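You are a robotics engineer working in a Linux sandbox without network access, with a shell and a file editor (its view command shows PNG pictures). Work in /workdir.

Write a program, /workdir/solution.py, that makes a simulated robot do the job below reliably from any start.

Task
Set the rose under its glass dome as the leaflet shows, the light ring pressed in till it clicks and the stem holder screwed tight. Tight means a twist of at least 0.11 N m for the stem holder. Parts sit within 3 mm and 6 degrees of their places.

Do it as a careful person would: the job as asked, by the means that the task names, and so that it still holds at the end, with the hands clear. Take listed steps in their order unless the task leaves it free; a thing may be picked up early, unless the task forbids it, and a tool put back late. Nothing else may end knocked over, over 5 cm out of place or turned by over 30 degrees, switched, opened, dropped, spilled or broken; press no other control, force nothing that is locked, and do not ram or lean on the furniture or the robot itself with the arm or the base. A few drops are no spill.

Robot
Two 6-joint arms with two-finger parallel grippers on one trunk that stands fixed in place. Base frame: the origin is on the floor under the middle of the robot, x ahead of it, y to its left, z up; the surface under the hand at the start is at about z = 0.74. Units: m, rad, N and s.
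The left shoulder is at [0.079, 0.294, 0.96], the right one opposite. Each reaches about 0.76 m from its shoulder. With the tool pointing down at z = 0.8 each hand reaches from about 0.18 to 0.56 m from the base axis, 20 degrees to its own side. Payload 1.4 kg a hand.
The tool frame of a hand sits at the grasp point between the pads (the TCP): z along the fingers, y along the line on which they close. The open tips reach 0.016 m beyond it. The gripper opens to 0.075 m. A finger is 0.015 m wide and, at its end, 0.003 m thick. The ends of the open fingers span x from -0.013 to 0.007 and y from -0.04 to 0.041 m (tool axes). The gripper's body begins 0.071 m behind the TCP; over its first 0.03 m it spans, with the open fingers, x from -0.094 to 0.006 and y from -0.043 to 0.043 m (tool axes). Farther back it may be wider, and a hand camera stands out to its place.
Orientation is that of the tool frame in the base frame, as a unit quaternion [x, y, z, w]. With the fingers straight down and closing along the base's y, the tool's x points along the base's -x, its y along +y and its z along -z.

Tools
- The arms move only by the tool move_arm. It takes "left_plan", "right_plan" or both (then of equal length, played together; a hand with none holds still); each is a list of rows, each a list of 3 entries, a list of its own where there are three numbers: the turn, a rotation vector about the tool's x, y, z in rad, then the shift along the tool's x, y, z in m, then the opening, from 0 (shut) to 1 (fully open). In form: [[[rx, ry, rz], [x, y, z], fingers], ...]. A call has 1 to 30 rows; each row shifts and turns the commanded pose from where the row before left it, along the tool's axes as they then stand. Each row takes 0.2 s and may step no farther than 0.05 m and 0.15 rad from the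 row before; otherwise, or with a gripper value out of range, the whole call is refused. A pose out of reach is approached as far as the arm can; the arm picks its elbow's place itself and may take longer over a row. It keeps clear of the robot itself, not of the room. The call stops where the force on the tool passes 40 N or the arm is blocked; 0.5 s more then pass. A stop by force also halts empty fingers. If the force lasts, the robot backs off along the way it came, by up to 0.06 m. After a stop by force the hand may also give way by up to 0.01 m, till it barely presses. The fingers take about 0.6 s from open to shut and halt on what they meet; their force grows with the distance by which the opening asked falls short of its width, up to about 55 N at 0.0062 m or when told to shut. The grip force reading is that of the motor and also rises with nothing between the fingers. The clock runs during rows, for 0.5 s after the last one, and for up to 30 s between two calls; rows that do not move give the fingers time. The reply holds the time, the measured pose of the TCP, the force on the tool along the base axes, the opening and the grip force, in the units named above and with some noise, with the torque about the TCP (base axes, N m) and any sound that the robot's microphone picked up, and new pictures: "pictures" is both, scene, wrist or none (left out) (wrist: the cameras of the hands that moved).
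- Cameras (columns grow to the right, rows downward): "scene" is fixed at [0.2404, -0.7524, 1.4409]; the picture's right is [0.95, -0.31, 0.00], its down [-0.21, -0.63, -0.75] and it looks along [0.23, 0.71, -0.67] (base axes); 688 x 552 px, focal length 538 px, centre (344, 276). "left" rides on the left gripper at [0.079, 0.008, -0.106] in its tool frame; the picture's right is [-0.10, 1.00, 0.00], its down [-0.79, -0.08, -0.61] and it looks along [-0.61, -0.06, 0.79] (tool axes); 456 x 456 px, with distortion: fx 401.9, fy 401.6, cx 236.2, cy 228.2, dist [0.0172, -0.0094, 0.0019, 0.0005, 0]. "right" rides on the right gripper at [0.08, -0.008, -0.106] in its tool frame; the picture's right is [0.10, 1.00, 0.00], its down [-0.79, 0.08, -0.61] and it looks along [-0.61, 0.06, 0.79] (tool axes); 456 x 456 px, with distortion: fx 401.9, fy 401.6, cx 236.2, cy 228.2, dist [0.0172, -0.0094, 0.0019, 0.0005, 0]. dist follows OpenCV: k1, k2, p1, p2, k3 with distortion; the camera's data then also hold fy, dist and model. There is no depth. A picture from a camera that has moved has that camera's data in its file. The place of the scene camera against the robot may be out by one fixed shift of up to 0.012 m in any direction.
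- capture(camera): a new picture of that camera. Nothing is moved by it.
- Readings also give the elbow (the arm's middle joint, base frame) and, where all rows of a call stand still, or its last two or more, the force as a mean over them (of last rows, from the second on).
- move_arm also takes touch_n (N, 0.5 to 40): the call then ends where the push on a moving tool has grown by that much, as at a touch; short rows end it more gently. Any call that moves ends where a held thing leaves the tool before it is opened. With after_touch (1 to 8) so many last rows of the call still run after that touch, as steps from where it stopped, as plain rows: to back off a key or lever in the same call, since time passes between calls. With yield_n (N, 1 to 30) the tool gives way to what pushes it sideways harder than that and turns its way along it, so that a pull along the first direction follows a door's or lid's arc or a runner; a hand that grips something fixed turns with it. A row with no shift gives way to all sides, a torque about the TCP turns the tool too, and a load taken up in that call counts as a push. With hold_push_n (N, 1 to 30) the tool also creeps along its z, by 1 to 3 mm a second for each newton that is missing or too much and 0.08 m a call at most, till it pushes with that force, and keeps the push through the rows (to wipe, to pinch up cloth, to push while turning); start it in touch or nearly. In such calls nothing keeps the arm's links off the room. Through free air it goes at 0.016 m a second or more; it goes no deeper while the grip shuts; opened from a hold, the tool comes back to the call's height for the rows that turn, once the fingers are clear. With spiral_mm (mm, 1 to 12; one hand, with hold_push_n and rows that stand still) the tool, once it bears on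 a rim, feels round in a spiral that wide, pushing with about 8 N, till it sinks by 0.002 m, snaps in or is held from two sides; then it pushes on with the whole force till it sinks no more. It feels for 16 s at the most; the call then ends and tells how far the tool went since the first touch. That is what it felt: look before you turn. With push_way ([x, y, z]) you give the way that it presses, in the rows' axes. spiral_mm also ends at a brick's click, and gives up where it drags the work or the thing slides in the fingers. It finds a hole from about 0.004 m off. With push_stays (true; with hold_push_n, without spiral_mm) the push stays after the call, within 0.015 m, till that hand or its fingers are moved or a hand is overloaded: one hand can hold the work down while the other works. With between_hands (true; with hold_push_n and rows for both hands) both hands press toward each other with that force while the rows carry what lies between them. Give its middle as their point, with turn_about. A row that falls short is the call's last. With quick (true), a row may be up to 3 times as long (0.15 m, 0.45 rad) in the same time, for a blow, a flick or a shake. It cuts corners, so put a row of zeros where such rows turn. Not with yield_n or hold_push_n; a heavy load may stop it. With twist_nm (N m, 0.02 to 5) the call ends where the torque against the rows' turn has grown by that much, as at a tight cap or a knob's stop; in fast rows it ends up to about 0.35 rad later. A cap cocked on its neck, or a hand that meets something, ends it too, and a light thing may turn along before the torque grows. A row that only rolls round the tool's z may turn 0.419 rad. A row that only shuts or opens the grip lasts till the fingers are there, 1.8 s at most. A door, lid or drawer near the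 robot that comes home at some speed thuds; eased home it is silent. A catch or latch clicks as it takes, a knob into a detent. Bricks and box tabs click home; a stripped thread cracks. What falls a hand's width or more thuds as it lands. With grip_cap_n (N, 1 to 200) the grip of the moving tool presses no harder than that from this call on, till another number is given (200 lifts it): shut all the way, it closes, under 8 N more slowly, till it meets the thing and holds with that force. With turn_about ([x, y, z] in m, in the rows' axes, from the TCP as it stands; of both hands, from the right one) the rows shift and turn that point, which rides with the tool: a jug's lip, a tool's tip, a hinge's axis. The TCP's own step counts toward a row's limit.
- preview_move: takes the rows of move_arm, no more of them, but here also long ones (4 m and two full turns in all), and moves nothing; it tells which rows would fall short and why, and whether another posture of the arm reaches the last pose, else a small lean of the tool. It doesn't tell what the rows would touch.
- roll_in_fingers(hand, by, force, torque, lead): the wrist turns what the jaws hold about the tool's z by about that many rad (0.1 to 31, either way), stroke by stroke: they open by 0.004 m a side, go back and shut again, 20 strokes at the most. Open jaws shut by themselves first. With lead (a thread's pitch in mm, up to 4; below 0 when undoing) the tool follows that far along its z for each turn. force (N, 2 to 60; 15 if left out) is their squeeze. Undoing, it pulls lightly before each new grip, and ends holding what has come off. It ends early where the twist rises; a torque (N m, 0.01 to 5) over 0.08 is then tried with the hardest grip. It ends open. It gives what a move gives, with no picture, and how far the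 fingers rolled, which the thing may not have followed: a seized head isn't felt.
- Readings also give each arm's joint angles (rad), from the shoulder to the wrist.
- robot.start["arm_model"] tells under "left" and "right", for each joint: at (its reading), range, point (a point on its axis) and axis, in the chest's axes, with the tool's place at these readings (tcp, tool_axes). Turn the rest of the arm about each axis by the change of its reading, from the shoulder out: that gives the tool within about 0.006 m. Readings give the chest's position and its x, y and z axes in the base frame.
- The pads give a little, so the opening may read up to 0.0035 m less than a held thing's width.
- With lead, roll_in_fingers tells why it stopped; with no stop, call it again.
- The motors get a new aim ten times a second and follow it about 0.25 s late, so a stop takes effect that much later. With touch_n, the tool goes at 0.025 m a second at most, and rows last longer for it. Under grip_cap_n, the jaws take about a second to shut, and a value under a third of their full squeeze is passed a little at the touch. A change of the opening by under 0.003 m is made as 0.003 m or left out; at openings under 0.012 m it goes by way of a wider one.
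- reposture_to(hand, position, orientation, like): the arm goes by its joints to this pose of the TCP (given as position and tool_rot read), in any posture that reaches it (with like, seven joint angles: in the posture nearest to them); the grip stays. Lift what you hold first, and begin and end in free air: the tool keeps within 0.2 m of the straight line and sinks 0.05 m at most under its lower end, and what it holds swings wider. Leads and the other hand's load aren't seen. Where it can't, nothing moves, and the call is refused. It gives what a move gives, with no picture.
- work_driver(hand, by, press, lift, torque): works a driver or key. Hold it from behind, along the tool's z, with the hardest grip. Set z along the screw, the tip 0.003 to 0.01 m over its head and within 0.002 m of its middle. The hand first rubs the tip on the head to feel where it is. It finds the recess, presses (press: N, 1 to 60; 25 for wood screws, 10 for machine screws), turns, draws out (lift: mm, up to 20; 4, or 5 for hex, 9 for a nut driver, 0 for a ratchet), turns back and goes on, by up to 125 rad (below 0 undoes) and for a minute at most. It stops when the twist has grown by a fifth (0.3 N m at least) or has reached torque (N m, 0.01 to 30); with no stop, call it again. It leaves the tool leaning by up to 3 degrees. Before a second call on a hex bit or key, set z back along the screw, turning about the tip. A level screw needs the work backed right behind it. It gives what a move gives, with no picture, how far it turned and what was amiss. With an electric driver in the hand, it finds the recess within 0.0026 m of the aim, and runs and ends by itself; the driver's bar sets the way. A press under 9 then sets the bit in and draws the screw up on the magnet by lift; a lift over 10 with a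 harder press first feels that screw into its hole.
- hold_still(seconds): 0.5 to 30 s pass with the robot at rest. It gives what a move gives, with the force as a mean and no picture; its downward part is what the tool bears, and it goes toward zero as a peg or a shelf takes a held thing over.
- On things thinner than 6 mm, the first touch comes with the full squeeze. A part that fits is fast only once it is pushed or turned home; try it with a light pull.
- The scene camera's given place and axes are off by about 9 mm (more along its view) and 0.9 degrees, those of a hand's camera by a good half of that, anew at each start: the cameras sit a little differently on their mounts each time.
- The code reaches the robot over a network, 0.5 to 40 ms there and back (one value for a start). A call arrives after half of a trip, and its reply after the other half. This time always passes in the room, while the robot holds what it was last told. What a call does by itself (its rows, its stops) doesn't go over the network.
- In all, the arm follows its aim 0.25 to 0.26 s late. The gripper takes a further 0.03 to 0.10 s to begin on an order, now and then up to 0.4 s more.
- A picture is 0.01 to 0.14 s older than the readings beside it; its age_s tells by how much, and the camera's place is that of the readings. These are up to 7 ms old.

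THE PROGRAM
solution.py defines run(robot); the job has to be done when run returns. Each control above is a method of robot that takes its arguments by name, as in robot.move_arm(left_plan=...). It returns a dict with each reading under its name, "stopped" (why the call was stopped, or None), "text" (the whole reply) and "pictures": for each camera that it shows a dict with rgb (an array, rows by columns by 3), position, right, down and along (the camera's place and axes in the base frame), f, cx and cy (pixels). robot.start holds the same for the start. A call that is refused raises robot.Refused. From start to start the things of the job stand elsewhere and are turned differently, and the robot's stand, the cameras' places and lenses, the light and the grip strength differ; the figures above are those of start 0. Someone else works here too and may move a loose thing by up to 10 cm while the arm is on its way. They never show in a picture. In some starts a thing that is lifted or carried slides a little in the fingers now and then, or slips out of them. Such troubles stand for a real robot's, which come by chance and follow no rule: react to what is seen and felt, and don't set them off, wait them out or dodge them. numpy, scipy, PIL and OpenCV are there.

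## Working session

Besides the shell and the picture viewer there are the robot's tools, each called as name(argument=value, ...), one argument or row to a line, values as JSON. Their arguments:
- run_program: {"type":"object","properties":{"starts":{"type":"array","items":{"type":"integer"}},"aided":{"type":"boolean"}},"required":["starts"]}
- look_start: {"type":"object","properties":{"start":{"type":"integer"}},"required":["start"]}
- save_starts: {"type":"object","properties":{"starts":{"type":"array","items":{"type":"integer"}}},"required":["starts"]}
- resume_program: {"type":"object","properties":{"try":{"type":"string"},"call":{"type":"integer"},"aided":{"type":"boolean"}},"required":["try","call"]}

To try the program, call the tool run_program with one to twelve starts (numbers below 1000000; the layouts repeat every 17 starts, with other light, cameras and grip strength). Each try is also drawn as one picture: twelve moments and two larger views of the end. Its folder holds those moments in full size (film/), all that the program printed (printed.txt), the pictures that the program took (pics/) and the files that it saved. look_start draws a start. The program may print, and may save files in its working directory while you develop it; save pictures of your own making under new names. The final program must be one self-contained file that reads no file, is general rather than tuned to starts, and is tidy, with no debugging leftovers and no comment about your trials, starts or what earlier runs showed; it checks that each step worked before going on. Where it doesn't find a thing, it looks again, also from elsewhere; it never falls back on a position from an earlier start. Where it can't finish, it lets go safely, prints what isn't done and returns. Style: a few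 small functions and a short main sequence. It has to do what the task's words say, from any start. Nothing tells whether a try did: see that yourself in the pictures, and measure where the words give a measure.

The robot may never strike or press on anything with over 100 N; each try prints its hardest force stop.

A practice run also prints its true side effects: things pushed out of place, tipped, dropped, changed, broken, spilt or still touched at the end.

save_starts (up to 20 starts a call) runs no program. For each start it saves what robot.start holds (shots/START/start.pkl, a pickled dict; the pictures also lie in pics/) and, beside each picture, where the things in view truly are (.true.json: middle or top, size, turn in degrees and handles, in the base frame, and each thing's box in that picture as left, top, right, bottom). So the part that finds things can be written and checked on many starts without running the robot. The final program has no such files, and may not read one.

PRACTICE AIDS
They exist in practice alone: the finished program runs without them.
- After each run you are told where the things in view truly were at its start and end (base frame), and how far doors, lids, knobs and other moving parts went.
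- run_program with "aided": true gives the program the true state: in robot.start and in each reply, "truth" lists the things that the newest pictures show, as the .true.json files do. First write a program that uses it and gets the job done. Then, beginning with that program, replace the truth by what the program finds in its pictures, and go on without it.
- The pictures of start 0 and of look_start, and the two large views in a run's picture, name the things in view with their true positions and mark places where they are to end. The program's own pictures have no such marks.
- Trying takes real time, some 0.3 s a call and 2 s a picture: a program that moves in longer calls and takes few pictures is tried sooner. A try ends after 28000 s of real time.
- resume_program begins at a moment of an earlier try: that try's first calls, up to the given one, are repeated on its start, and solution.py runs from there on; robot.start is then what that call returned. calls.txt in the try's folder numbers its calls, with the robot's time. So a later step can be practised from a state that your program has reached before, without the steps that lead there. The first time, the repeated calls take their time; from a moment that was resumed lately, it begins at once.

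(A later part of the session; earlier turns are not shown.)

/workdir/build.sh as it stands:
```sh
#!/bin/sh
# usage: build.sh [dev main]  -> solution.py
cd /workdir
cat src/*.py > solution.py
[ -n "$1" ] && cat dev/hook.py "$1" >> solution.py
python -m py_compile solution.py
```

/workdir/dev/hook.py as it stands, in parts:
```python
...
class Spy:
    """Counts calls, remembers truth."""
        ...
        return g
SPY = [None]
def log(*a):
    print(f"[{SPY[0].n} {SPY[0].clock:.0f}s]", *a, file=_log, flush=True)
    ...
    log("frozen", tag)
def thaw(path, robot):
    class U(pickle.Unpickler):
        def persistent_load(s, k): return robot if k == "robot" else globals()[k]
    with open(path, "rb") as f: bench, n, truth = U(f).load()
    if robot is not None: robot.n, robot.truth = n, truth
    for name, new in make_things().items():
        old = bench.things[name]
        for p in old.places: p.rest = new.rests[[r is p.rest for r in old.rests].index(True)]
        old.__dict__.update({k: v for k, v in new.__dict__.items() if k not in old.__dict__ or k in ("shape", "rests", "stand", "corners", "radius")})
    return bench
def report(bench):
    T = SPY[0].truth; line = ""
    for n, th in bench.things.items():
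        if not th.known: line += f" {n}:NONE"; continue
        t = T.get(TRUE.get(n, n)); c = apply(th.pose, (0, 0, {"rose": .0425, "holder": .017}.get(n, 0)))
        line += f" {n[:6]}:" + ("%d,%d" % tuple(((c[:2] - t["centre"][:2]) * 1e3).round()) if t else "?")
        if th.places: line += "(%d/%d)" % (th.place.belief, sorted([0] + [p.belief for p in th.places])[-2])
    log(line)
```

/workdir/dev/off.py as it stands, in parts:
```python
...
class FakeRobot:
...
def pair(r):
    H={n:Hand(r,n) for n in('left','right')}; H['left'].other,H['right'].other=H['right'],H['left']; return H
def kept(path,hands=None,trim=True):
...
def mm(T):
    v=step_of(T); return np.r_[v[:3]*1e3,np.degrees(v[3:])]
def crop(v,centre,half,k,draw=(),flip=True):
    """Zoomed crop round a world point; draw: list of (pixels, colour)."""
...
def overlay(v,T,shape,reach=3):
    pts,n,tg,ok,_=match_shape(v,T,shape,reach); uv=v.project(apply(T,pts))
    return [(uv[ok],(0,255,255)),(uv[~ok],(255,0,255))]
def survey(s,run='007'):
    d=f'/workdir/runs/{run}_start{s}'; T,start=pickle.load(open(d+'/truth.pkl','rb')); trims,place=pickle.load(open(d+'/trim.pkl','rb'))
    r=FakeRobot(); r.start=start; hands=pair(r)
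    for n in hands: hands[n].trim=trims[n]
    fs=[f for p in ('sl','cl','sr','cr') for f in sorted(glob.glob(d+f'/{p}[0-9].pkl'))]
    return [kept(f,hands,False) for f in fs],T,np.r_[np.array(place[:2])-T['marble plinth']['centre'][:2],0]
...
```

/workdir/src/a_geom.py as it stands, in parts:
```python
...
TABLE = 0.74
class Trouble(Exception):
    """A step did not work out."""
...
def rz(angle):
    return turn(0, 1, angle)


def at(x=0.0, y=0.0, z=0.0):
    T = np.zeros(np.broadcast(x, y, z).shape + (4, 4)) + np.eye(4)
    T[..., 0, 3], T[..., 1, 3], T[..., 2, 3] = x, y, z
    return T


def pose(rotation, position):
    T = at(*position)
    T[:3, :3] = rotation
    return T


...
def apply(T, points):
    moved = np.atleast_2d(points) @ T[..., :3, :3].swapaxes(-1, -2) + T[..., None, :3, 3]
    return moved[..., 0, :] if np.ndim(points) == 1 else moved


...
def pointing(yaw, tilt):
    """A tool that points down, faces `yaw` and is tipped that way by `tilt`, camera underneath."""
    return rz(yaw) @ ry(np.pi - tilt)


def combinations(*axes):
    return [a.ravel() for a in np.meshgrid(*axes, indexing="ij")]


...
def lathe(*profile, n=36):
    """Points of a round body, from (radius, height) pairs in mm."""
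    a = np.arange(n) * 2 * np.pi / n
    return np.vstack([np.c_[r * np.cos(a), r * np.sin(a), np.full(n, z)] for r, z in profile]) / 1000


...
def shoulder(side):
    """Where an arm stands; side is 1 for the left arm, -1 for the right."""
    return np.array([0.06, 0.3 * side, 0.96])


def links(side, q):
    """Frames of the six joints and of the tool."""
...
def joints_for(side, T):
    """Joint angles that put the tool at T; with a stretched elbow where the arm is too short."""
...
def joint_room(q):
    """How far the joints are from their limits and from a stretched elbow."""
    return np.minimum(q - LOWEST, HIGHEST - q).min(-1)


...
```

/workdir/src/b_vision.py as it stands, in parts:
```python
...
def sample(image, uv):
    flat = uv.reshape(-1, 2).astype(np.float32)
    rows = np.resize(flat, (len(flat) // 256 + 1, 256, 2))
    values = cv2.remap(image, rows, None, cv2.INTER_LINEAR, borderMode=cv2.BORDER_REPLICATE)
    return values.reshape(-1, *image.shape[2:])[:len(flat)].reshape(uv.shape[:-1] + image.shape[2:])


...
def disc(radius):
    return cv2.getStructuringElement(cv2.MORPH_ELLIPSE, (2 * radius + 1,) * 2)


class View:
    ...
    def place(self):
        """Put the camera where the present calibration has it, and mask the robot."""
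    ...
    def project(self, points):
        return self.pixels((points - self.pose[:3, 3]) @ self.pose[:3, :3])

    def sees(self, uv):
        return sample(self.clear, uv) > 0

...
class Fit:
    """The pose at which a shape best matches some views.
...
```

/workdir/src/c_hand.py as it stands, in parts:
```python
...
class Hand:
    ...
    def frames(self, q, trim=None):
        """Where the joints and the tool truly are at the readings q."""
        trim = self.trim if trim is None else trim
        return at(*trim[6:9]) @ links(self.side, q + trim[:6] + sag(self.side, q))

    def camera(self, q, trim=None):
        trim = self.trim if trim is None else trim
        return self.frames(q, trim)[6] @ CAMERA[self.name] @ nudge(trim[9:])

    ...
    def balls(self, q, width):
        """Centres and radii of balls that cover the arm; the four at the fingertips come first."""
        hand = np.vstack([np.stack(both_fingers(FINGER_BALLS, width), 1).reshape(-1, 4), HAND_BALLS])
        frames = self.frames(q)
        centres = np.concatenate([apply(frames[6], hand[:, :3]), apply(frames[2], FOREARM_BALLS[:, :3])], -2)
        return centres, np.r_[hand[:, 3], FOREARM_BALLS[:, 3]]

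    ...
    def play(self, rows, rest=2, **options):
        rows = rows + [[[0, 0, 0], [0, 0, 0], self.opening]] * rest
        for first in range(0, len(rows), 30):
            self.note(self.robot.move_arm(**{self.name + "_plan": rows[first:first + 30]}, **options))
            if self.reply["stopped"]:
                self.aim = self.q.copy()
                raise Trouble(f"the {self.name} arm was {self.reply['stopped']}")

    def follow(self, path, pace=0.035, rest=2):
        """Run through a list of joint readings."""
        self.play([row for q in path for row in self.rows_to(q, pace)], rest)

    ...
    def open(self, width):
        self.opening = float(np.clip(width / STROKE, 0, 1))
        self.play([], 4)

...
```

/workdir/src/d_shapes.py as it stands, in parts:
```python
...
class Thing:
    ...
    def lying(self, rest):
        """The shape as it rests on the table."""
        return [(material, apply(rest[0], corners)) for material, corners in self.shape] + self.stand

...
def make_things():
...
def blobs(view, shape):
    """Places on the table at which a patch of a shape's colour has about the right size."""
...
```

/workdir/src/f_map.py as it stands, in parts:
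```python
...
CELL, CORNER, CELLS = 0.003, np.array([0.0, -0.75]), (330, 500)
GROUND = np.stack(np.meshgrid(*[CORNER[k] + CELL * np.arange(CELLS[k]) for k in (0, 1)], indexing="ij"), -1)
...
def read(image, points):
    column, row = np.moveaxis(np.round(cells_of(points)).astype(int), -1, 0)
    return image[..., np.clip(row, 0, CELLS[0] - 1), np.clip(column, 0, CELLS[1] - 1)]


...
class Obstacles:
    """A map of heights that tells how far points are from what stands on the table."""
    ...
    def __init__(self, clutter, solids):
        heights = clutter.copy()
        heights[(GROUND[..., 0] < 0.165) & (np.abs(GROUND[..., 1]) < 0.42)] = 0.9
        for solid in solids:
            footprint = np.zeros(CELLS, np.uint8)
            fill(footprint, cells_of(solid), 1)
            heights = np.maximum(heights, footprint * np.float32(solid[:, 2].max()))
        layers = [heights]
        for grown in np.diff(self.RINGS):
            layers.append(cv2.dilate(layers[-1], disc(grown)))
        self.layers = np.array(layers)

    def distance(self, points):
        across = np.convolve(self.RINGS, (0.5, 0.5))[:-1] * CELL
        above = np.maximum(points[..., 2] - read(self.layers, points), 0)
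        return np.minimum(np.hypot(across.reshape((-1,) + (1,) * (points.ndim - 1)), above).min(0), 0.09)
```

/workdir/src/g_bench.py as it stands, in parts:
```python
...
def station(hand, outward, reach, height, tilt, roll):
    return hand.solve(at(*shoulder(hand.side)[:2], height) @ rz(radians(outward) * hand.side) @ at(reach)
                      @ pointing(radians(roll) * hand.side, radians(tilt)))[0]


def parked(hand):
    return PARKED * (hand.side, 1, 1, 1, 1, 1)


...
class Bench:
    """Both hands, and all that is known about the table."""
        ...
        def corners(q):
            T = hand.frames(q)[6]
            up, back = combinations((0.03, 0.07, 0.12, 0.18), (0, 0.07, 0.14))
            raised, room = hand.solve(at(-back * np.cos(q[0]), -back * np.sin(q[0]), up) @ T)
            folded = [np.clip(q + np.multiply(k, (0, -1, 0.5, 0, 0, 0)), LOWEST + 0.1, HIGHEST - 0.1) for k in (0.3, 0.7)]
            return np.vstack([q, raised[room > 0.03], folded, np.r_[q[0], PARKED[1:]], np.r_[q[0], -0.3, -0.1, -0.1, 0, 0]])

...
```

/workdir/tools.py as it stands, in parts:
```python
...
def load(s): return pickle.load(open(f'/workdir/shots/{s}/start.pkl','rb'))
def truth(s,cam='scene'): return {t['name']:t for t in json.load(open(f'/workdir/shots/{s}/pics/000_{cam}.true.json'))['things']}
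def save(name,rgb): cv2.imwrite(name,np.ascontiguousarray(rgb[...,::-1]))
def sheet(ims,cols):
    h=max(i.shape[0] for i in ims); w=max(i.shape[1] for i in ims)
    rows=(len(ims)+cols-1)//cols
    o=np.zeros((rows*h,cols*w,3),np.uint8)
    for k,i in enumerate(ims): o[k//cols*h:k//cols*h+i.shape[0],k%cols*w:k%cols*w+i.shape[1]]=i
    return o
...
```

```bash
cd /workdir && cat runs/008_start{2,5}/log.txt && cat > tmp/p1.py <<'E'
exec(open('/workdir/dev/off.py').read())
ims=[]
for s in (2,5):
  for k in range(3):
    try: v=kept(f'/workdir/runs/008_start{s}/plate{k}.pkl')
    except FileNotFoundError: continue
    t=v.truth['name plate']; th=make_things()['plate']
    G=at(*t['centre'][:2],TABLE)@rz(radians(t['yaw'])); f=Fit([v],th.lying(th.rests[0]),G,(10,10,2,.5,.5,10),(14,10,6,4,3))
    print(mm(inv(G)@f.pose),f.count,f.share)
    ims.append(crop(v,apply(f.pose,(0,0,.025)),85,2.3,overlay(v,f.pose,th.lying(th.rests[0])) if k else ()))
save('/workdir/tmp/a.png',sheet(ims,3))
E
python tmp/p1.py
```

```text
[71 136s]  plinth:-3,0(300/3) dome:-4,-3(300/0) ring:-2,2(101/9) moss:-2,1(300/0) sprig:-3,0(300/0) rose:-3,-2(62/5) holder:-2,0(300/0) plate:NONE rose b:-3,-2(277/0)
[71 136s] cpu 9.392836437000001
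[116 277s]  plinth:-3,1(210/0) dome:-4,-1(300/0) ring:0,-1(50/9) moss:-1,1(300/0) sprig:-2,-4(300/0) rose:-7,-3(48/5) holder:-2,0(300/0) plate:0,4(118/0) rose b:-2,-2(300/0)
[116 277s] frozen survey
[74 150s]  plinth:-1,-2(300/0) dome:-1,-3(300/0) ring:-3,-1(269/0) moss:-2,0(300/0) sprig:-2,-1(300/0) rose:NONE holder:-1,-4(300/0) plate:0,-6(272/0) rose b:-1,-5(119/0)
[74 150s] cpu 8.718868607000001
[176 443s] !! move_arm None {} ["right hand out of reach, approached as far as the arm can: row 8 (row 8: the arm would meet the robot's body; short by 0.005 m and 0.017 rad)"]
[202 518s] !! move_arm None {} ["right hand out of reach, approached as far as the arm can: row 21 (row 21: the arm would meet the robot's body; short by 0.011 m and 0.052 rad)"]
[204 519s] !! move_arm None {} ["right hand out of reach, approached as far as the arm can: row 2 (row 2: the arm would meet the robot's body; short by 0.004 m and 0.052 rad)"]
[205 520s] !! move_arm None {} ["right hand out of reach, approached as far as the arm can: row 1 (row 1: the arm would meet the robot's body; short by 0.007 m and 0.052 rad)"]
[206 520s] !! move_arm None {} ["right hand out of reach, approached as far as the arm can: row 1 (row 1: the arm would meet the robot's body; short by 0.015 m and 0.0 rad)"]
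[207 520s]  plinth:0,-5(300/0) dome:-11,-4(300/0) ring:-1,2(146/0) moss:-1,1(300/0) sprig:-1,-4(300/0) rose:-7,-2(65/0) holder:0,-1(300/0) plate:-7,-3(300/0) rose b:-8,-3(300/0)
[207 520s] frozen survey
[208 522s] !! move_arm None {} ["right hand out of reach, approached as far as the arm can: row 1 (row 1: the arm would meet the robot's body; short by 0.008 m and 0.035 rad)"]
[210 523s] !! move_arm None {} ["right hand out of reach, approached as far as the arm can: row 1 (row 1: the arm would meet the robot's body; short by 0.009 m and 0.07 rad)"]
[211 524s] !! move_arm None {} ["right hand out of reach, approached as far as the arm can: row 1 (row 1: the arm would meet the robot's body; short by 0.014 m and 0.0 rad)"]
[213 526s] !! move_arm None {} ['right hand out of reach, approached as far as the arm can: row 5 (row 5: joint 4 at its end (1 is at the shoulder); short by 0.008 m and 0.017 rad)']
[214 526s] !! move_arm None {} ['right hand out of reach, approached as far as the arm can: row 1 (row 1: joint 4 at its end (1 is at the shoulder); short by 0.024 m and 0.105 rad)']
[215 529s] !! move_arm None {} ["right hand out of reach, approached as far as the arm can: row 10 (row 10: the arm would meet the robot's body; short by 0.01 m and 0.035 rad)"]
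[218 533s] !! move_arm None {} ['right hand out of reach, approached as far as the arm can: row 13 (row 13: joint 4 at its end (1 is at the shoulder); short by 0.01 m and 0.035 rad)']
[219 534s] !! move_arm None {} ['right hand out of reach, approached as far as the arm can: row 1 (row 1: joint 4 at its end (1 is at the shoulder); short by 0.011 m and 0.035 rad)']
[220 534s] !! move_arm None {} ['right hand out of reach, approached as far as the arm can: row 1 (row 1: joint 4 at its end (1 is at the shoulder); short by 0.019 m and 0.087 rad)']
[221 539s] !! move_arm None {} ["right hand out of reach, approached as far as the arm can: row 22 (row 22: the arm would meet the robot's body; short by 0.012 m and 0.052 rad)"]
[ 1.56 -3.68  0.82 -0.61 -0.34  0.53] 210 0.75
[-1.74 -2.42  0.06 -0.07 -1.07  0.39] 184 0.7131782945736435
[ 0.74 -1.02  2.28  0.51 -0.07  0.27] 222 0.7655172413793103
[ 3.25 -6.13 -3.33 -0.27 -0.02 -0.22] 110 0.9734513274336283
[0. 0. 0. 0. 0. 0.] 0 0.0
[0. 0. 0. 0. 0. 0.] 0 0.0
```

View /workdir/tmp/a.png

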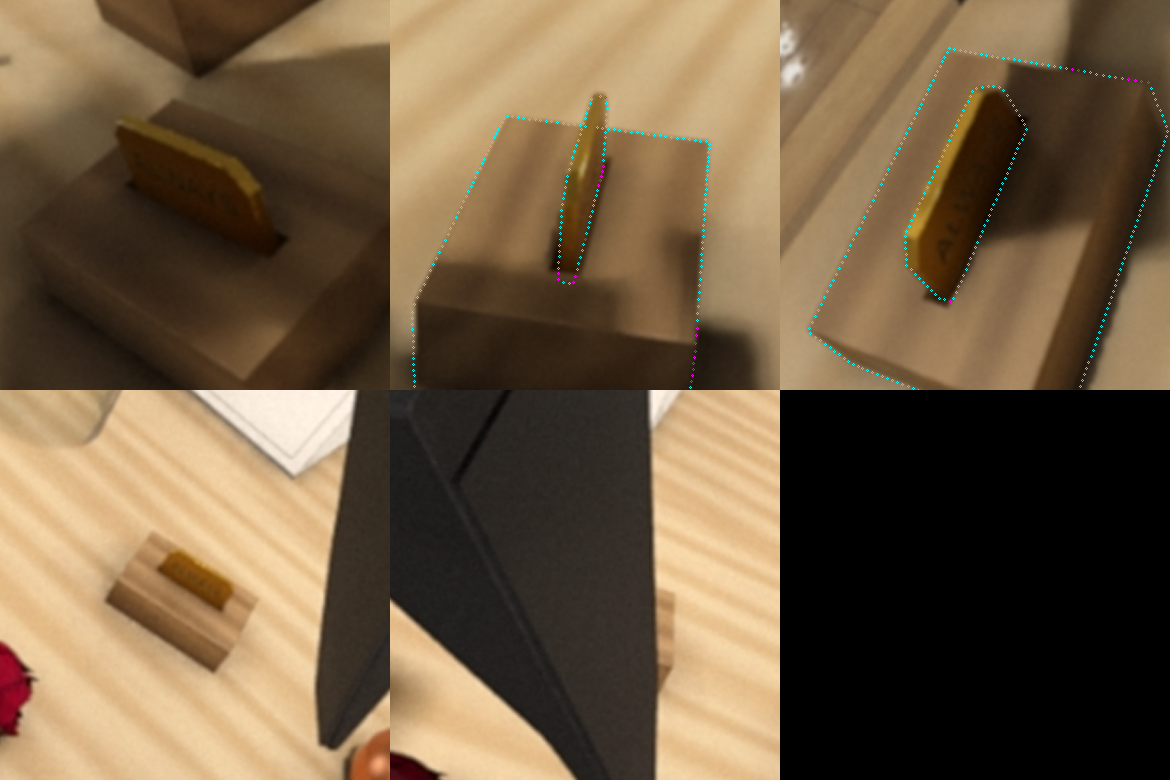

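```bash
cd /workdir && cat > dev/exp5.py <<'E'
def run(robot):
    robot = SPY[0] = Spy(robot); bench = Bench(robot); L, R = bench.hands
    L.follow([parked(L)]); rng = np.random.default_rng(0); out = []
    n = 60000
    T = at(rng.uniform(0.05, .45, n), rng.uniform(-.6, .2, n), rng.uniform(.75, 1.1, n)) @ pointing(rng.uniform(-3, 3, n), rng.uniform(-.8, 1.3, n))
    q = joints_for(-1, T); ok = joint_room(q) > .06
    c, r = R.balls(q[ok], .075); q = q[ok]
    near = ((c[..., 0] - r).min(1) < .22) & ((c[..., 2] - r).min(1) > .74) & ((c[:, :36, 0]).min(1) > 0.05)
    q = q[near]; log(len(q)); base = R.aim.copy()
    for k in range(700):
        poses = links(-1, np.linspace(base, q[k], 9))[6]
        rows = [[s[3:].tolist(), s[:3].tolist(), 1.0] for s in map(step_of, inv(poses[:-1]) @ poses[1:])]
        o = robot.r.preview_move(right_plan=rows)
        if k < 3: log(list(o.keys()), o["text"][:400])
        out.append((np.linspace(base, q[k], 9), o["text"]))
    pickle.dump(out, open("preview.pkl", "wb"))
E
./build.sh dev/exp5.py
```

```text
(no output)
```

run_program(
  starts=[5],
)

```text
start 5: the program ran to its end; ended at 20 s after 701 calls; force stops 0; side effects: none; picture: runs/009_start5/film.png
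truly, at the start (base frame, m): marble plinth middle [0.471, -0.032, 0.767], turned -175.0 degrees; moss cushion middle [0.499, 0.167, 0.752], turned 12.0 degrees; leaf sprig middle [0.362, 0.098, 0.747], turned -111.0 degrees; rose head middle [0.258, -0.305, 0.761], turned 22.0 degrees; glass dome middle [0.475, -0.189, 0.822], turned -128.0 degrees; name plate middle [0.407, -0.352, 0.765], turned -79.0 degrees; light ring middle [0.607, 0.144, 0.746], turned -107.0 degrees; stem holder middle [0.356, -0.067, 0.751], turned 20.0 degrees; rose block middle [0.3, -0.195, 0.755], turned -90.0 degrees; plate block middle [0.407, -0.352, 0.75], turned -79.0 degrees; leaflet middle [0.692, -0.135, 0.873], turned -94.0 degrees
truly, at the end (base frame, m): marble plinth middle [0.471, -0.032, 0.767], turned -175.0 degrees; moss cushion middle [0.499, 0.167, 0.752], turned 12.0 degrees; leaf sprig middle [0.362, 0.098, 0.747], turned -111.0 degrees; rose head middle [0.258, -0.305, 0.761], turned 22.0 degrees; glass dome middle [0.475, -0.189, 0.822], turned -128.0 degrees; name plate middle [0.407, -0.352, 0.765], turned -79.0 degrees; light ring middle [0.607, 0.144, 0.746], turned -107.0 degrees; stem holder middle [0.356, -0.067, 0.751], turned 20.0 degrees; rose block middle [0.3, -0.195, 0.755], turned -90.0 degrees; plate block middle [0.407, -0.352, 0.75], turned -79.0 degrees; leaflet middle [0.692, -0.135, 0.873], turned -94.0 degrees
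```

```bash
cd /workdir && cut -c1-600 runs/009_start5/log.txt && cat > tmp/p2.py <<'E'
exec(open('/workdir/dev/off.py').read())
import re
out=pickle.load(open('/workdir/runs/009_start5/preview.pkl','rb'))
H=pair(FakeRobot(5)); R=H['right']; good=[];bad=[]; other={}
for qs,t in out:
    m=re.search(r"row (\d+): the arm would meet",t)
    if m:
        k=int(m.group(1)); good+=list(qs[1:k]); bad.append(qs[k])
    elif 'short' not in t or 'no row' in t.lower(): good+=list(qs[1:])
    else: other[t[:150]]=1
print(len(good),len(bad),len(other),list(other)[:2])
good=np.array(good);bad=np.array(bad)
pickle.dump((good,bad),open('/workdir/tmp/body.pkl','wb'))
cg,r=R.balls(good,.075); cb,_=R.balls(bad,.075)
# lowest x reached by hand balls (minus radius) in good postures per (y,z) cell
P=cg[:,:36].reshape(-1,3); rr=np.tile(r[:36],len(good))
ys=np.arange(-.65,.21,.05); zs=np.arange(.74,1.25,.04)
print('     ',' '.join('%4.0f'%(y*100) for y in ys))
for z in zs[::-1]:
    row=[]
    for y in ys:
        m=(np.abs(P[:,1]-y)<.025)&(np.abs(P[:,2]-z)<.02)
        row.append('%4.0f'%((P[m,0]-rr[m]).min()*1000) if m.any() else '   .')
    print('%.2f '%z,' '.join(row))
E
python tmp/p2.py
```

```text
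[1 4s] 18965
[1 4s] ['stopped', 'text', 'every row is in reach', 'pictures'] every row is in reach
[1 4s] ['stopped', 'text', 'right hand would fall short', 'pictures'] right hand would fall short: row 7, 8 (row 7: the arm would meet the robot's body; short by 0.005 m and 0.017 rad; no clear posture reaches the last pose from here)
[1 4s] ['stopped', 'text', 'every row is in reach', 'pictures'] every row is in reach
5464 87 0 []
       -65  -60  -55  -50  -45  -40  -35  -30  -25  -20  -15  -10   -5    0    5   10   15   20
1.22     .   91  190   89   87  168  204  251  161  150  155  109  139  107   74  194    .    .
1.18     .   91   79   96   98  124  190  113  130   92   96  107  123  100   60   81   90    .
1.14    81   61   71   47   89   81  132  125  111   72   56   67   67   40   57   62   84    .
1.10    73   60   60   35   31   25  135   99   49   56   84   75   68   69   57   52   71  139
1.06    47   68   43   38   80   44  119   45   31   47   37   71   64   59   57   58   42  163
1.02    78   78   33   31   58   96   90   79   68   64   58   44   38   63   55   57   59  166
0.98    85   69   58   50   46   79   80  112   93   69   42   38   54   49   34   49   57  131
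0.94   112   72   52   57   93   56   79  128   93   54   41   44   48   79   72   67  119  115
0.90   106   74   52   62   97   87   96  113  123   63   59   52   71   92  145  139  122  148
0.86    98   66   80   85  159  147  155  156  156   73  103  113  122  100  126  150  156  169
0.82    95   74   74   64  146  177  177  172  170  175  174  169  153  187  175  167  165  179
0.78   273   65   60   80  163  185  191  193  201  186  179  178  161  191  203  209  231  194
0.74     .  229  194   85  207  213  243  259  201  314  243  343  273  335  297  286  357  349
```

```bash
cd /workdir && cat > tmp/p3.py <<'E'
exec(open('/workdir/dev/off.py').read())
good,bad=pickle.load(open('/workdir/tmp/body.pkl','rb'))
H=pair(FakeRobot(5)); R=H['right']
def gap(q,X,Y,Z):
    c,r=R.balls(q,.075); c=c[:,:36]; r=r[:36]
    d=np.maximum(np.stack([c[...,0]-X,np.abs(c[...,1])-Y,c[...,2]-Z],-1),0)
    return (norm(d,axis=-1)-r).min(1)
best=[]
for X in np.arange(.15,.19,.005):
  for Y in np.arange(.38,.46,.01):
    for Z in np.arange(.82,.9,.01):
        g,b=gap(good[::1],X,Y,Z),gap(bad,X,Y,Z); best.append(((g<0).sum()+(b>0).sum(),X,Y,Z,(g<0).sum(),(b>0).sum()))
best.sort(); print(np.array(best[:4])*1000); _,X,Y,Z,_,_=best[0]
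b=gap(bad,X,Y,Z); print(np.sort(b*1000).round()[-30:])
for q in bad[b>.012]:
    c,r=R.balls(q,.075); print(np.degrees(q).round(), 'col',((norm(c[:36,:2]-[.06,-.3],axis=1)-r[:36])[c[:36,2]<1.0]).min(initial=9).round(3))
for n in (175,177,201,203):
    for f in glob.glob(f'/workdir/runs/008_start5/v0{n}.pkl'):
        o=pickle.load(open(f,'rb')); print(n,o['name'],np.degrees(o['q']).round(),np.degrees(o['other'][0]).round(),gap(o['q'][None],X,Y,Z))
E
python tmp/p3.py; ls runs/008_start5/v0* | tail -32 | xargs -n1 basename | tr '\n' ' '
```

```text
[[26000.   160.   420.   860. 11000. 15000.]
 [26000.   160.   430.   860. 11000. 15000.]
 [26000.   160.   440.   860. 12000. 14000.]
 [27000.   160.   450.   860. 13000. 14000.]]
[-3. -3. -3. -3. -3. -3. -3. -3. -3. -2. -2. -1. -1. -1. -1.  1.  1.  2.  2.  4. 13. 36. 38. 41. 44. 52. 54. 59. 75. 99.]
[ -6.   2.  50. -12.   8.  -9.] col 0.019
[ -8. -33.  50. -19.  -6. -71.] col 0.06
[ 30. -31.  52. -20.   5. -70.] col 0.06
[-14. -61.  58. -52.  17.  12.] col 0.039
[ -7. -19.  51. -42.  -1. -11.] col 0.049
[ -4. -10.  48. -15.  -2.   5.] col 0.059
[ 14. -61.  61. -25.  44.  56.] col 0.038
[-40. -35.  49.  -9.  14. -64.] col 0.055
[-84.  22.  49. -57.  32. -65.] col 0.158
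[-38. -36.  58. -28. -17. 111.] col 0.072
203 right [-20. -51.  44.  -7.  -6.  56.] [ 34. -17.  22.  -5.   0.   1.] [0.1]
v0061.pkl v0064.pkl v0066.pkl v0068.pkl v0070.pkl v0072.pkl v0074.pkl v0077.pkl v0084.pkl v0092.pkl v0099.pkl v0106.pkl v0114.pkl v0121.pkl v0125.pkl v0131.pkl v0137.pkl v0144.pkl v0147.pkl v0153.pkl v0160.pkl v0167.pkl v0173.pkl v0180.pkl v0188.pkl v0195.pkl v0199.pkl v0203.pkl v0207.pkl v0212.pkl v0217.pkl v0223.pkl 
```

```bash
cd /workdir && cat > tmp/p4.py <<'E'
exec(open('/workdir/tmp/p3.py').read().split('best=[]')[0])
def own(q):
    c,r=R.balls(q,.075); F=links(-1,q)
    up=apply(F[1],np.c_[np.zeros((9,2)),np.linspace(0,.2,9)]); col=np.c_[np.full(6,.06),np.full(6,-.3),np.linspace(.86,.96,6)]
    d1=(norm(c[:,:36,None]-up[:,None],axis=-1)-r[:36,None]).min((1,2)); d2=(norm(c[:,:36,None]-col,axis=-1)-r[:36,None]).min((1,2))
    box=np.maximum(np.stack([c[:,40,0]-.16,np.abs(c[:,40,1])-.43,c[:,40,2]-.86],-1),0)
    return d1,d2,norm(box,axis=-1)
b=gap(bad,.16,.43,.86); B=bad[b>.005]
print(np.array(own(B)).T*1000)
g=np.array(own(good)); print(np.percentile(g,[0,.2,.5,1,2,5],axis=1).T*1000)
print(np.degrees(good[good[:,2]>.8][:,2:4]).round().astype(int)[np.argsort(-good[good[:,2]>.8][:,3])[:14]].tolist())
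E
python tmp/p4.py
```

```text
[[ 14.58  19.94 241.67]
 [ 43.04  62.03 305.7 ]
 [ 43.92  60.87 292.3 ]
 [ 22.89  41.49 298.21]
 [ 35.08  52.73 276.61]
 [ 14.39  59.44 274.32]
 [ 29.1   38.18 285.04]
 [ 38.01  56.71 313.04]
 [ 53.13  72.86 277.69]]
[[ 27.07  47.85  55.88  69.58  82.51 104.24]
 [ 36.73  67.01  77.45  90.81 106.57 134.83]
 [ 93.62 150.54 179.97 191.87 213.26 244.47]]
[[47, -11], [50, -13], [50, -20], [51, -20], [47, -21], [53, -22], [50, -23], [53, -24], [47, -25], [49, -25], [58, -25], [55, -27], [52, -28], [53, -29]]
```

```bash
cd /workdir && python - <<'E'
p='/workdir/src/f_map.py'; s=open(p).read()
s=s.replace('''        heights[(GROUND[..., 0] < 0.165) & (np.abs(GROUND[..., 1]) < 0.42)] = 0.9
''','''        heights[(GROUND[..., 0] < 0.163) & (np.abs(GROUND[..., 1]) < 0.43)] = 0.865
        heights[norm(np.abs(GROUND) - shoulder(1)[:2], axis=-1) < 0.068] = 1.0
''')
open(p,'w').write(s)
p='/workdir/src/c_hand.py'; s=open(p).read()
s=s.replace('''            if self.reply["stopped"]:
                self.aim = self.q.copy()
                raise Trouble(f"the {self.name} arm was {self.reply['stopped']}")''','''            if self.reply["stopped"] or "out of reach" in self.reply["text"]:
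                self.aim = self.q.copy()
                raise Trouble(f"the {self.name} arm stopped: {self.reply['stopped'] or 'out of reach'}")''')
open(p,'w').write(s)
E
cat >> dev/off.py <<'E'
_h=open('/workdir/dev/hook.py').read()
exec(_h[_h.index('TRUE ='):_h.index('SPY = [None]')]); exec(_h[_h.index('def thaw'):_h.index('def report')])
def views_of(run,bench=None,last=9999):
    """All kept views of a run; with a bench, under its trims."""
    fs=[f for f in sorted(glob.glob(f'/workdir/runs/{run}/v0*.pkl')+glob.glob(f'/workdir/runs/{run}/v[1-9]*.pkl')) if int(f[-8:-4])<=last]; out=[]
    for f in fs:
        H=pair(FakeRobot())
        if bench:
            for h in bench.hands: H[h.name].trim=h.trim
        v=kept(f,H,not bench); v.n=int(f[-8:-4]); out.append(v)
    return out
E
cat > tmp/p5.py <<'E'
exec(open('/workdir/dev/off.py').read())
ims=[]
for run,name in (('008_start5','rose'),('008_start2','rose'),('008_start2','plate')):
    b=thaw(f'/workdir/runs/{run}/survey.bench',None); th=b.things[name]; n=0
    for v in views_of(run,b,125):
        if not v.sees(v.project(apply(th.pose,th.corners.mean(0))[None]))[0]: continue
        f=Fit([v],th.lying(th.place.rest),th.place.spot,(12,12,2,.5,.5,12),(14,10,6,4,3))
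        print(run,name,v.n,f.count,round(f.share,2),round(f.whole,2),len(list(blobs(v,th.lying(th.place.rest)))))
        if n<5: ims.append(crop(v,apply(th.pose,th.corners.mean(0)),65,1.8,overlay(v,f.pose,th.lying(th.place.rest)))); n+=1
save('/workdir/tmp/a.png',sheet(ims,5))
E
python tmp/p5.py
```

```text
008_start2 rose 9 64 0.6 0.99 1
008_start2 rose 25 26 0.47 0.71 1
008_start2 rose 41 72 0.61 0.89 1
008_start2 rose 43 90 0.68 0.99 1
008_start2 rose 71 41 0.62 0.72 1
008_start2 rose 80 40 0.56 0.78 1
008_start2 rose 110 64 0.52 0.77 1
008_start2 rose 112 17 0.3 0.49 1
008_start2 plate 9 39 0.52 0.66 1
008_start2 plate 25 25 0.5 0.54 1
008_start2 plate 39 83 0.4 1.0 2
008_start2 plate 41 69 0.35 0.99 0
008_start2 plate 104 48 0.66 0.9 1
008_start2 plate 112 112 0.6 0.64 2
008_start2 plate 116 178 0.81 1.0 1
008_start2 plate 120 212 0.76 1.0 2
008_start2 plate 125 181 0.7 1.0 2
```

```bash
cd /workdir && cat > tmp/p6.py <<'E'
exec(open('/workdir/dev/off.py').read())
b=thaw(f'/workdir/runs/008_start5/survey.bench',None)
vs=[v for v in views_of('008_start5',b,75) if v.hand.name=='right']
print([v.n for v in vs]); print(np.degrees([v.q for v in vs[:3]]).round(), [v.pose[:3,3] for v in vs[:3]])
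a=cv2.imread('/workdir/tmp/a.png')[...,::-1]
row=sheet([cv2.resize((v.raw*(.5+.5*v.clear[...,None])).astype(np.uint8)[::-1,::-1],(234,234)) for v in vs[:5]],5)
save('/workdir/tmp/b.png',np.vstack([a,row]))
E
python tmp/p6.py
```

```text
[41, 43, 45, 47, 49, 51, 53, 55, 57, 59, 61, 64, 66, 68, 70, 72, 74]
[[-22.  18.   3.  -9.   0.   0.]
 [ 15.  18.   4.  -9.   0.   0.]
 [ 45.  25.  -6.  -7.   0.   0.]] [array([ 0.24, -0.39,  1.07]), array([ 0.25, -0.26,  1.07]), array([ 0.22, -0.14,  1.07])]
```

View /workdir/tmp/b.png

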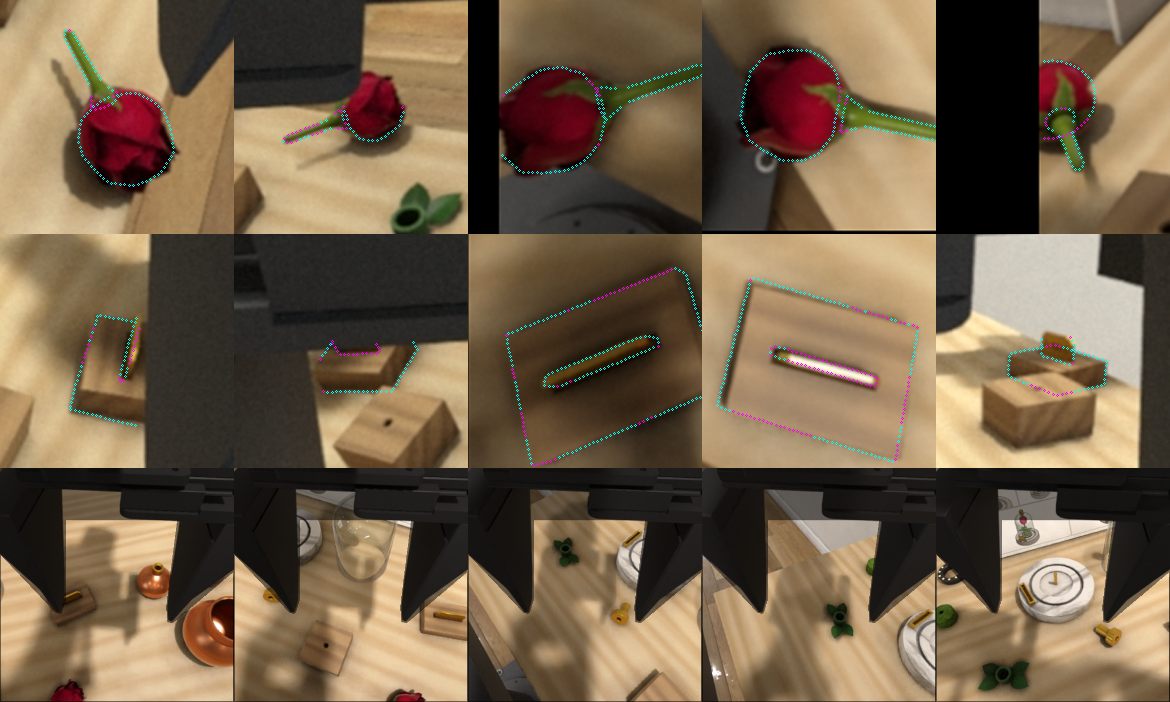

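```bash
cd /workdir && cat > tmp/cov.py <<'E'
exec(open('/workdir/dev/off.py').read())
v=kept('/workdir/runs/008_start5/v0043.pkl',trim=False); h=v.hand; h.other.q=parked(h.other); v.place(); clear=cv2.erode(v.clear,disc(3))
P=np.array([(x,y,.755) for x in np.arange(.25,.75,.03) for y in np.arange(-.51,.52,.03)]); P=P[cdist(P[:,:2],[(.06,.3),(.06,-.3)]).min(1)<.72]
mirror=cdist(P,P*[1,-1,1]).argmin(1); ring=lathe((30,0),n=6)
O=Obstacles(np.zeros(CELLS,np.float32),[]); C=[];S=[]
for s in np.transpose(combinations(np.arange(-60,31,15),(.25,.3,.37,.44),(.945,.98),(-14,-5,5,15),(-105,-70,-35,0,35,70,105))):
    q=station(h,*s)
    if joint_room(q)<.1 or norm(h.frames(q)[6][:3,3]-(at(.06,-.3,s[2])@rz(-radians(s[0]))@at(s[1]))[:3,3])>.002: continue
    c,r=h.balls(q,.075)
    if (c[:,2]-r).min()<.922 or (O.distance(c)-r).min()<.02 or norm(c[:36,:2],axis=1).max()>.68: continue
    v.pose=h.camera(q); uv=v.project(P[:,None]+ring); d=P-v.pose[:3,3]
    ok=(sample(clear,uv)>0).all(1)&(d@v.pose[:3,2]>.1)&(norm(d,axis=1)<.55)
    w=ok*np.where(norm(d[:,:2],axis=1)>.1,1,.4); C.append(w+w[mirror]); S.append(s)
C=np.array(C); print(len(S)); chosen=[]
f=lambda c:-np.exp(-.7*c).sum(-1)
for _ in range(12): chosen.append(f(C[chosen].sum(0)+C).argmax())
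for it in range(4):
    for k in range(12): chosen[k]=f(C[chosen].sum(0)-C[chosen[k]]+C).argmax()
cov=C[chosen].sum(0); print(np.percentile(cov,[0,2,10,50]))
left=list(chosen); Q={k:station(h,*S[k]) for k in chosen}; cur=parked(h); order=[]
while left: k=min(left,key=lambda k:norm((Q[k]-cur)*[2,1,1,1,1,.7])); left.remove(k); order.append(k); cur=Q[k]
print([tuple(float(x) if i in(1,2) else int(x) for i,x in enumerate(S[k])) for k in order])
path=np.array([parked(h)]+[Q[k] for k in order]); c,r=h.balls(np.linspace(path[:-1],path[1:],20),.075); print((c[...,2]-r).min((0,2)))
for x in np.unique(P[:,0])[::-2]: print('%.2f'%x,''.join('%d'%min(9,cov[(np.abs(P[:,:2]-(x,y))<.001).all(1)].sum()) if (np.abs(P[:,:2]-(x,y))<.001).all(1).any() else ' ' for y in np.arange(-.51,.52,.03)))
E
python tmp/cov.py
```

```text
1067
[1. 2. 2. 3.]
[(15, 0.25, 0.98, 5, 0), (15, 0.37, 0.98, 15, -35), (0, 0.44, 0.98, 15, -35), (-15, 0.44, 0.98, 15, -35), (0, 0.44, 0.98, 15, 35), (0, 0.37, 0.98, 5, 35), (-15, 0.25, 0.98, 15, 70), (-15, 0.25, 0.98, 5, 105), (-30, 0.37, 0.945, 15, 35), (-60, 0.25, 0.98, 15, 70), (0, 0.37, 0.98, 5, -105), (30, 0.25, 0.945, 5, -105)]
[0.96 0.96 0.96 0.96 0.96 0.96 0.96 0.96 0.93 0.93 0.96 0.93]
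0.73 2222222122223223   3223222212222222
0.67 23222433334333342224333343333422232
0.61 33444454341334332223343314345444433
0.55 24554443333345434443454333334445542
0.49 12334543455533334443333555434543321
0.43 22334433553334543434543335533443322
0.37 22344335532333344444333323553344322
0.31 22333333433233334443333233433333322
0.25 12223322332222222222222223322332221
```

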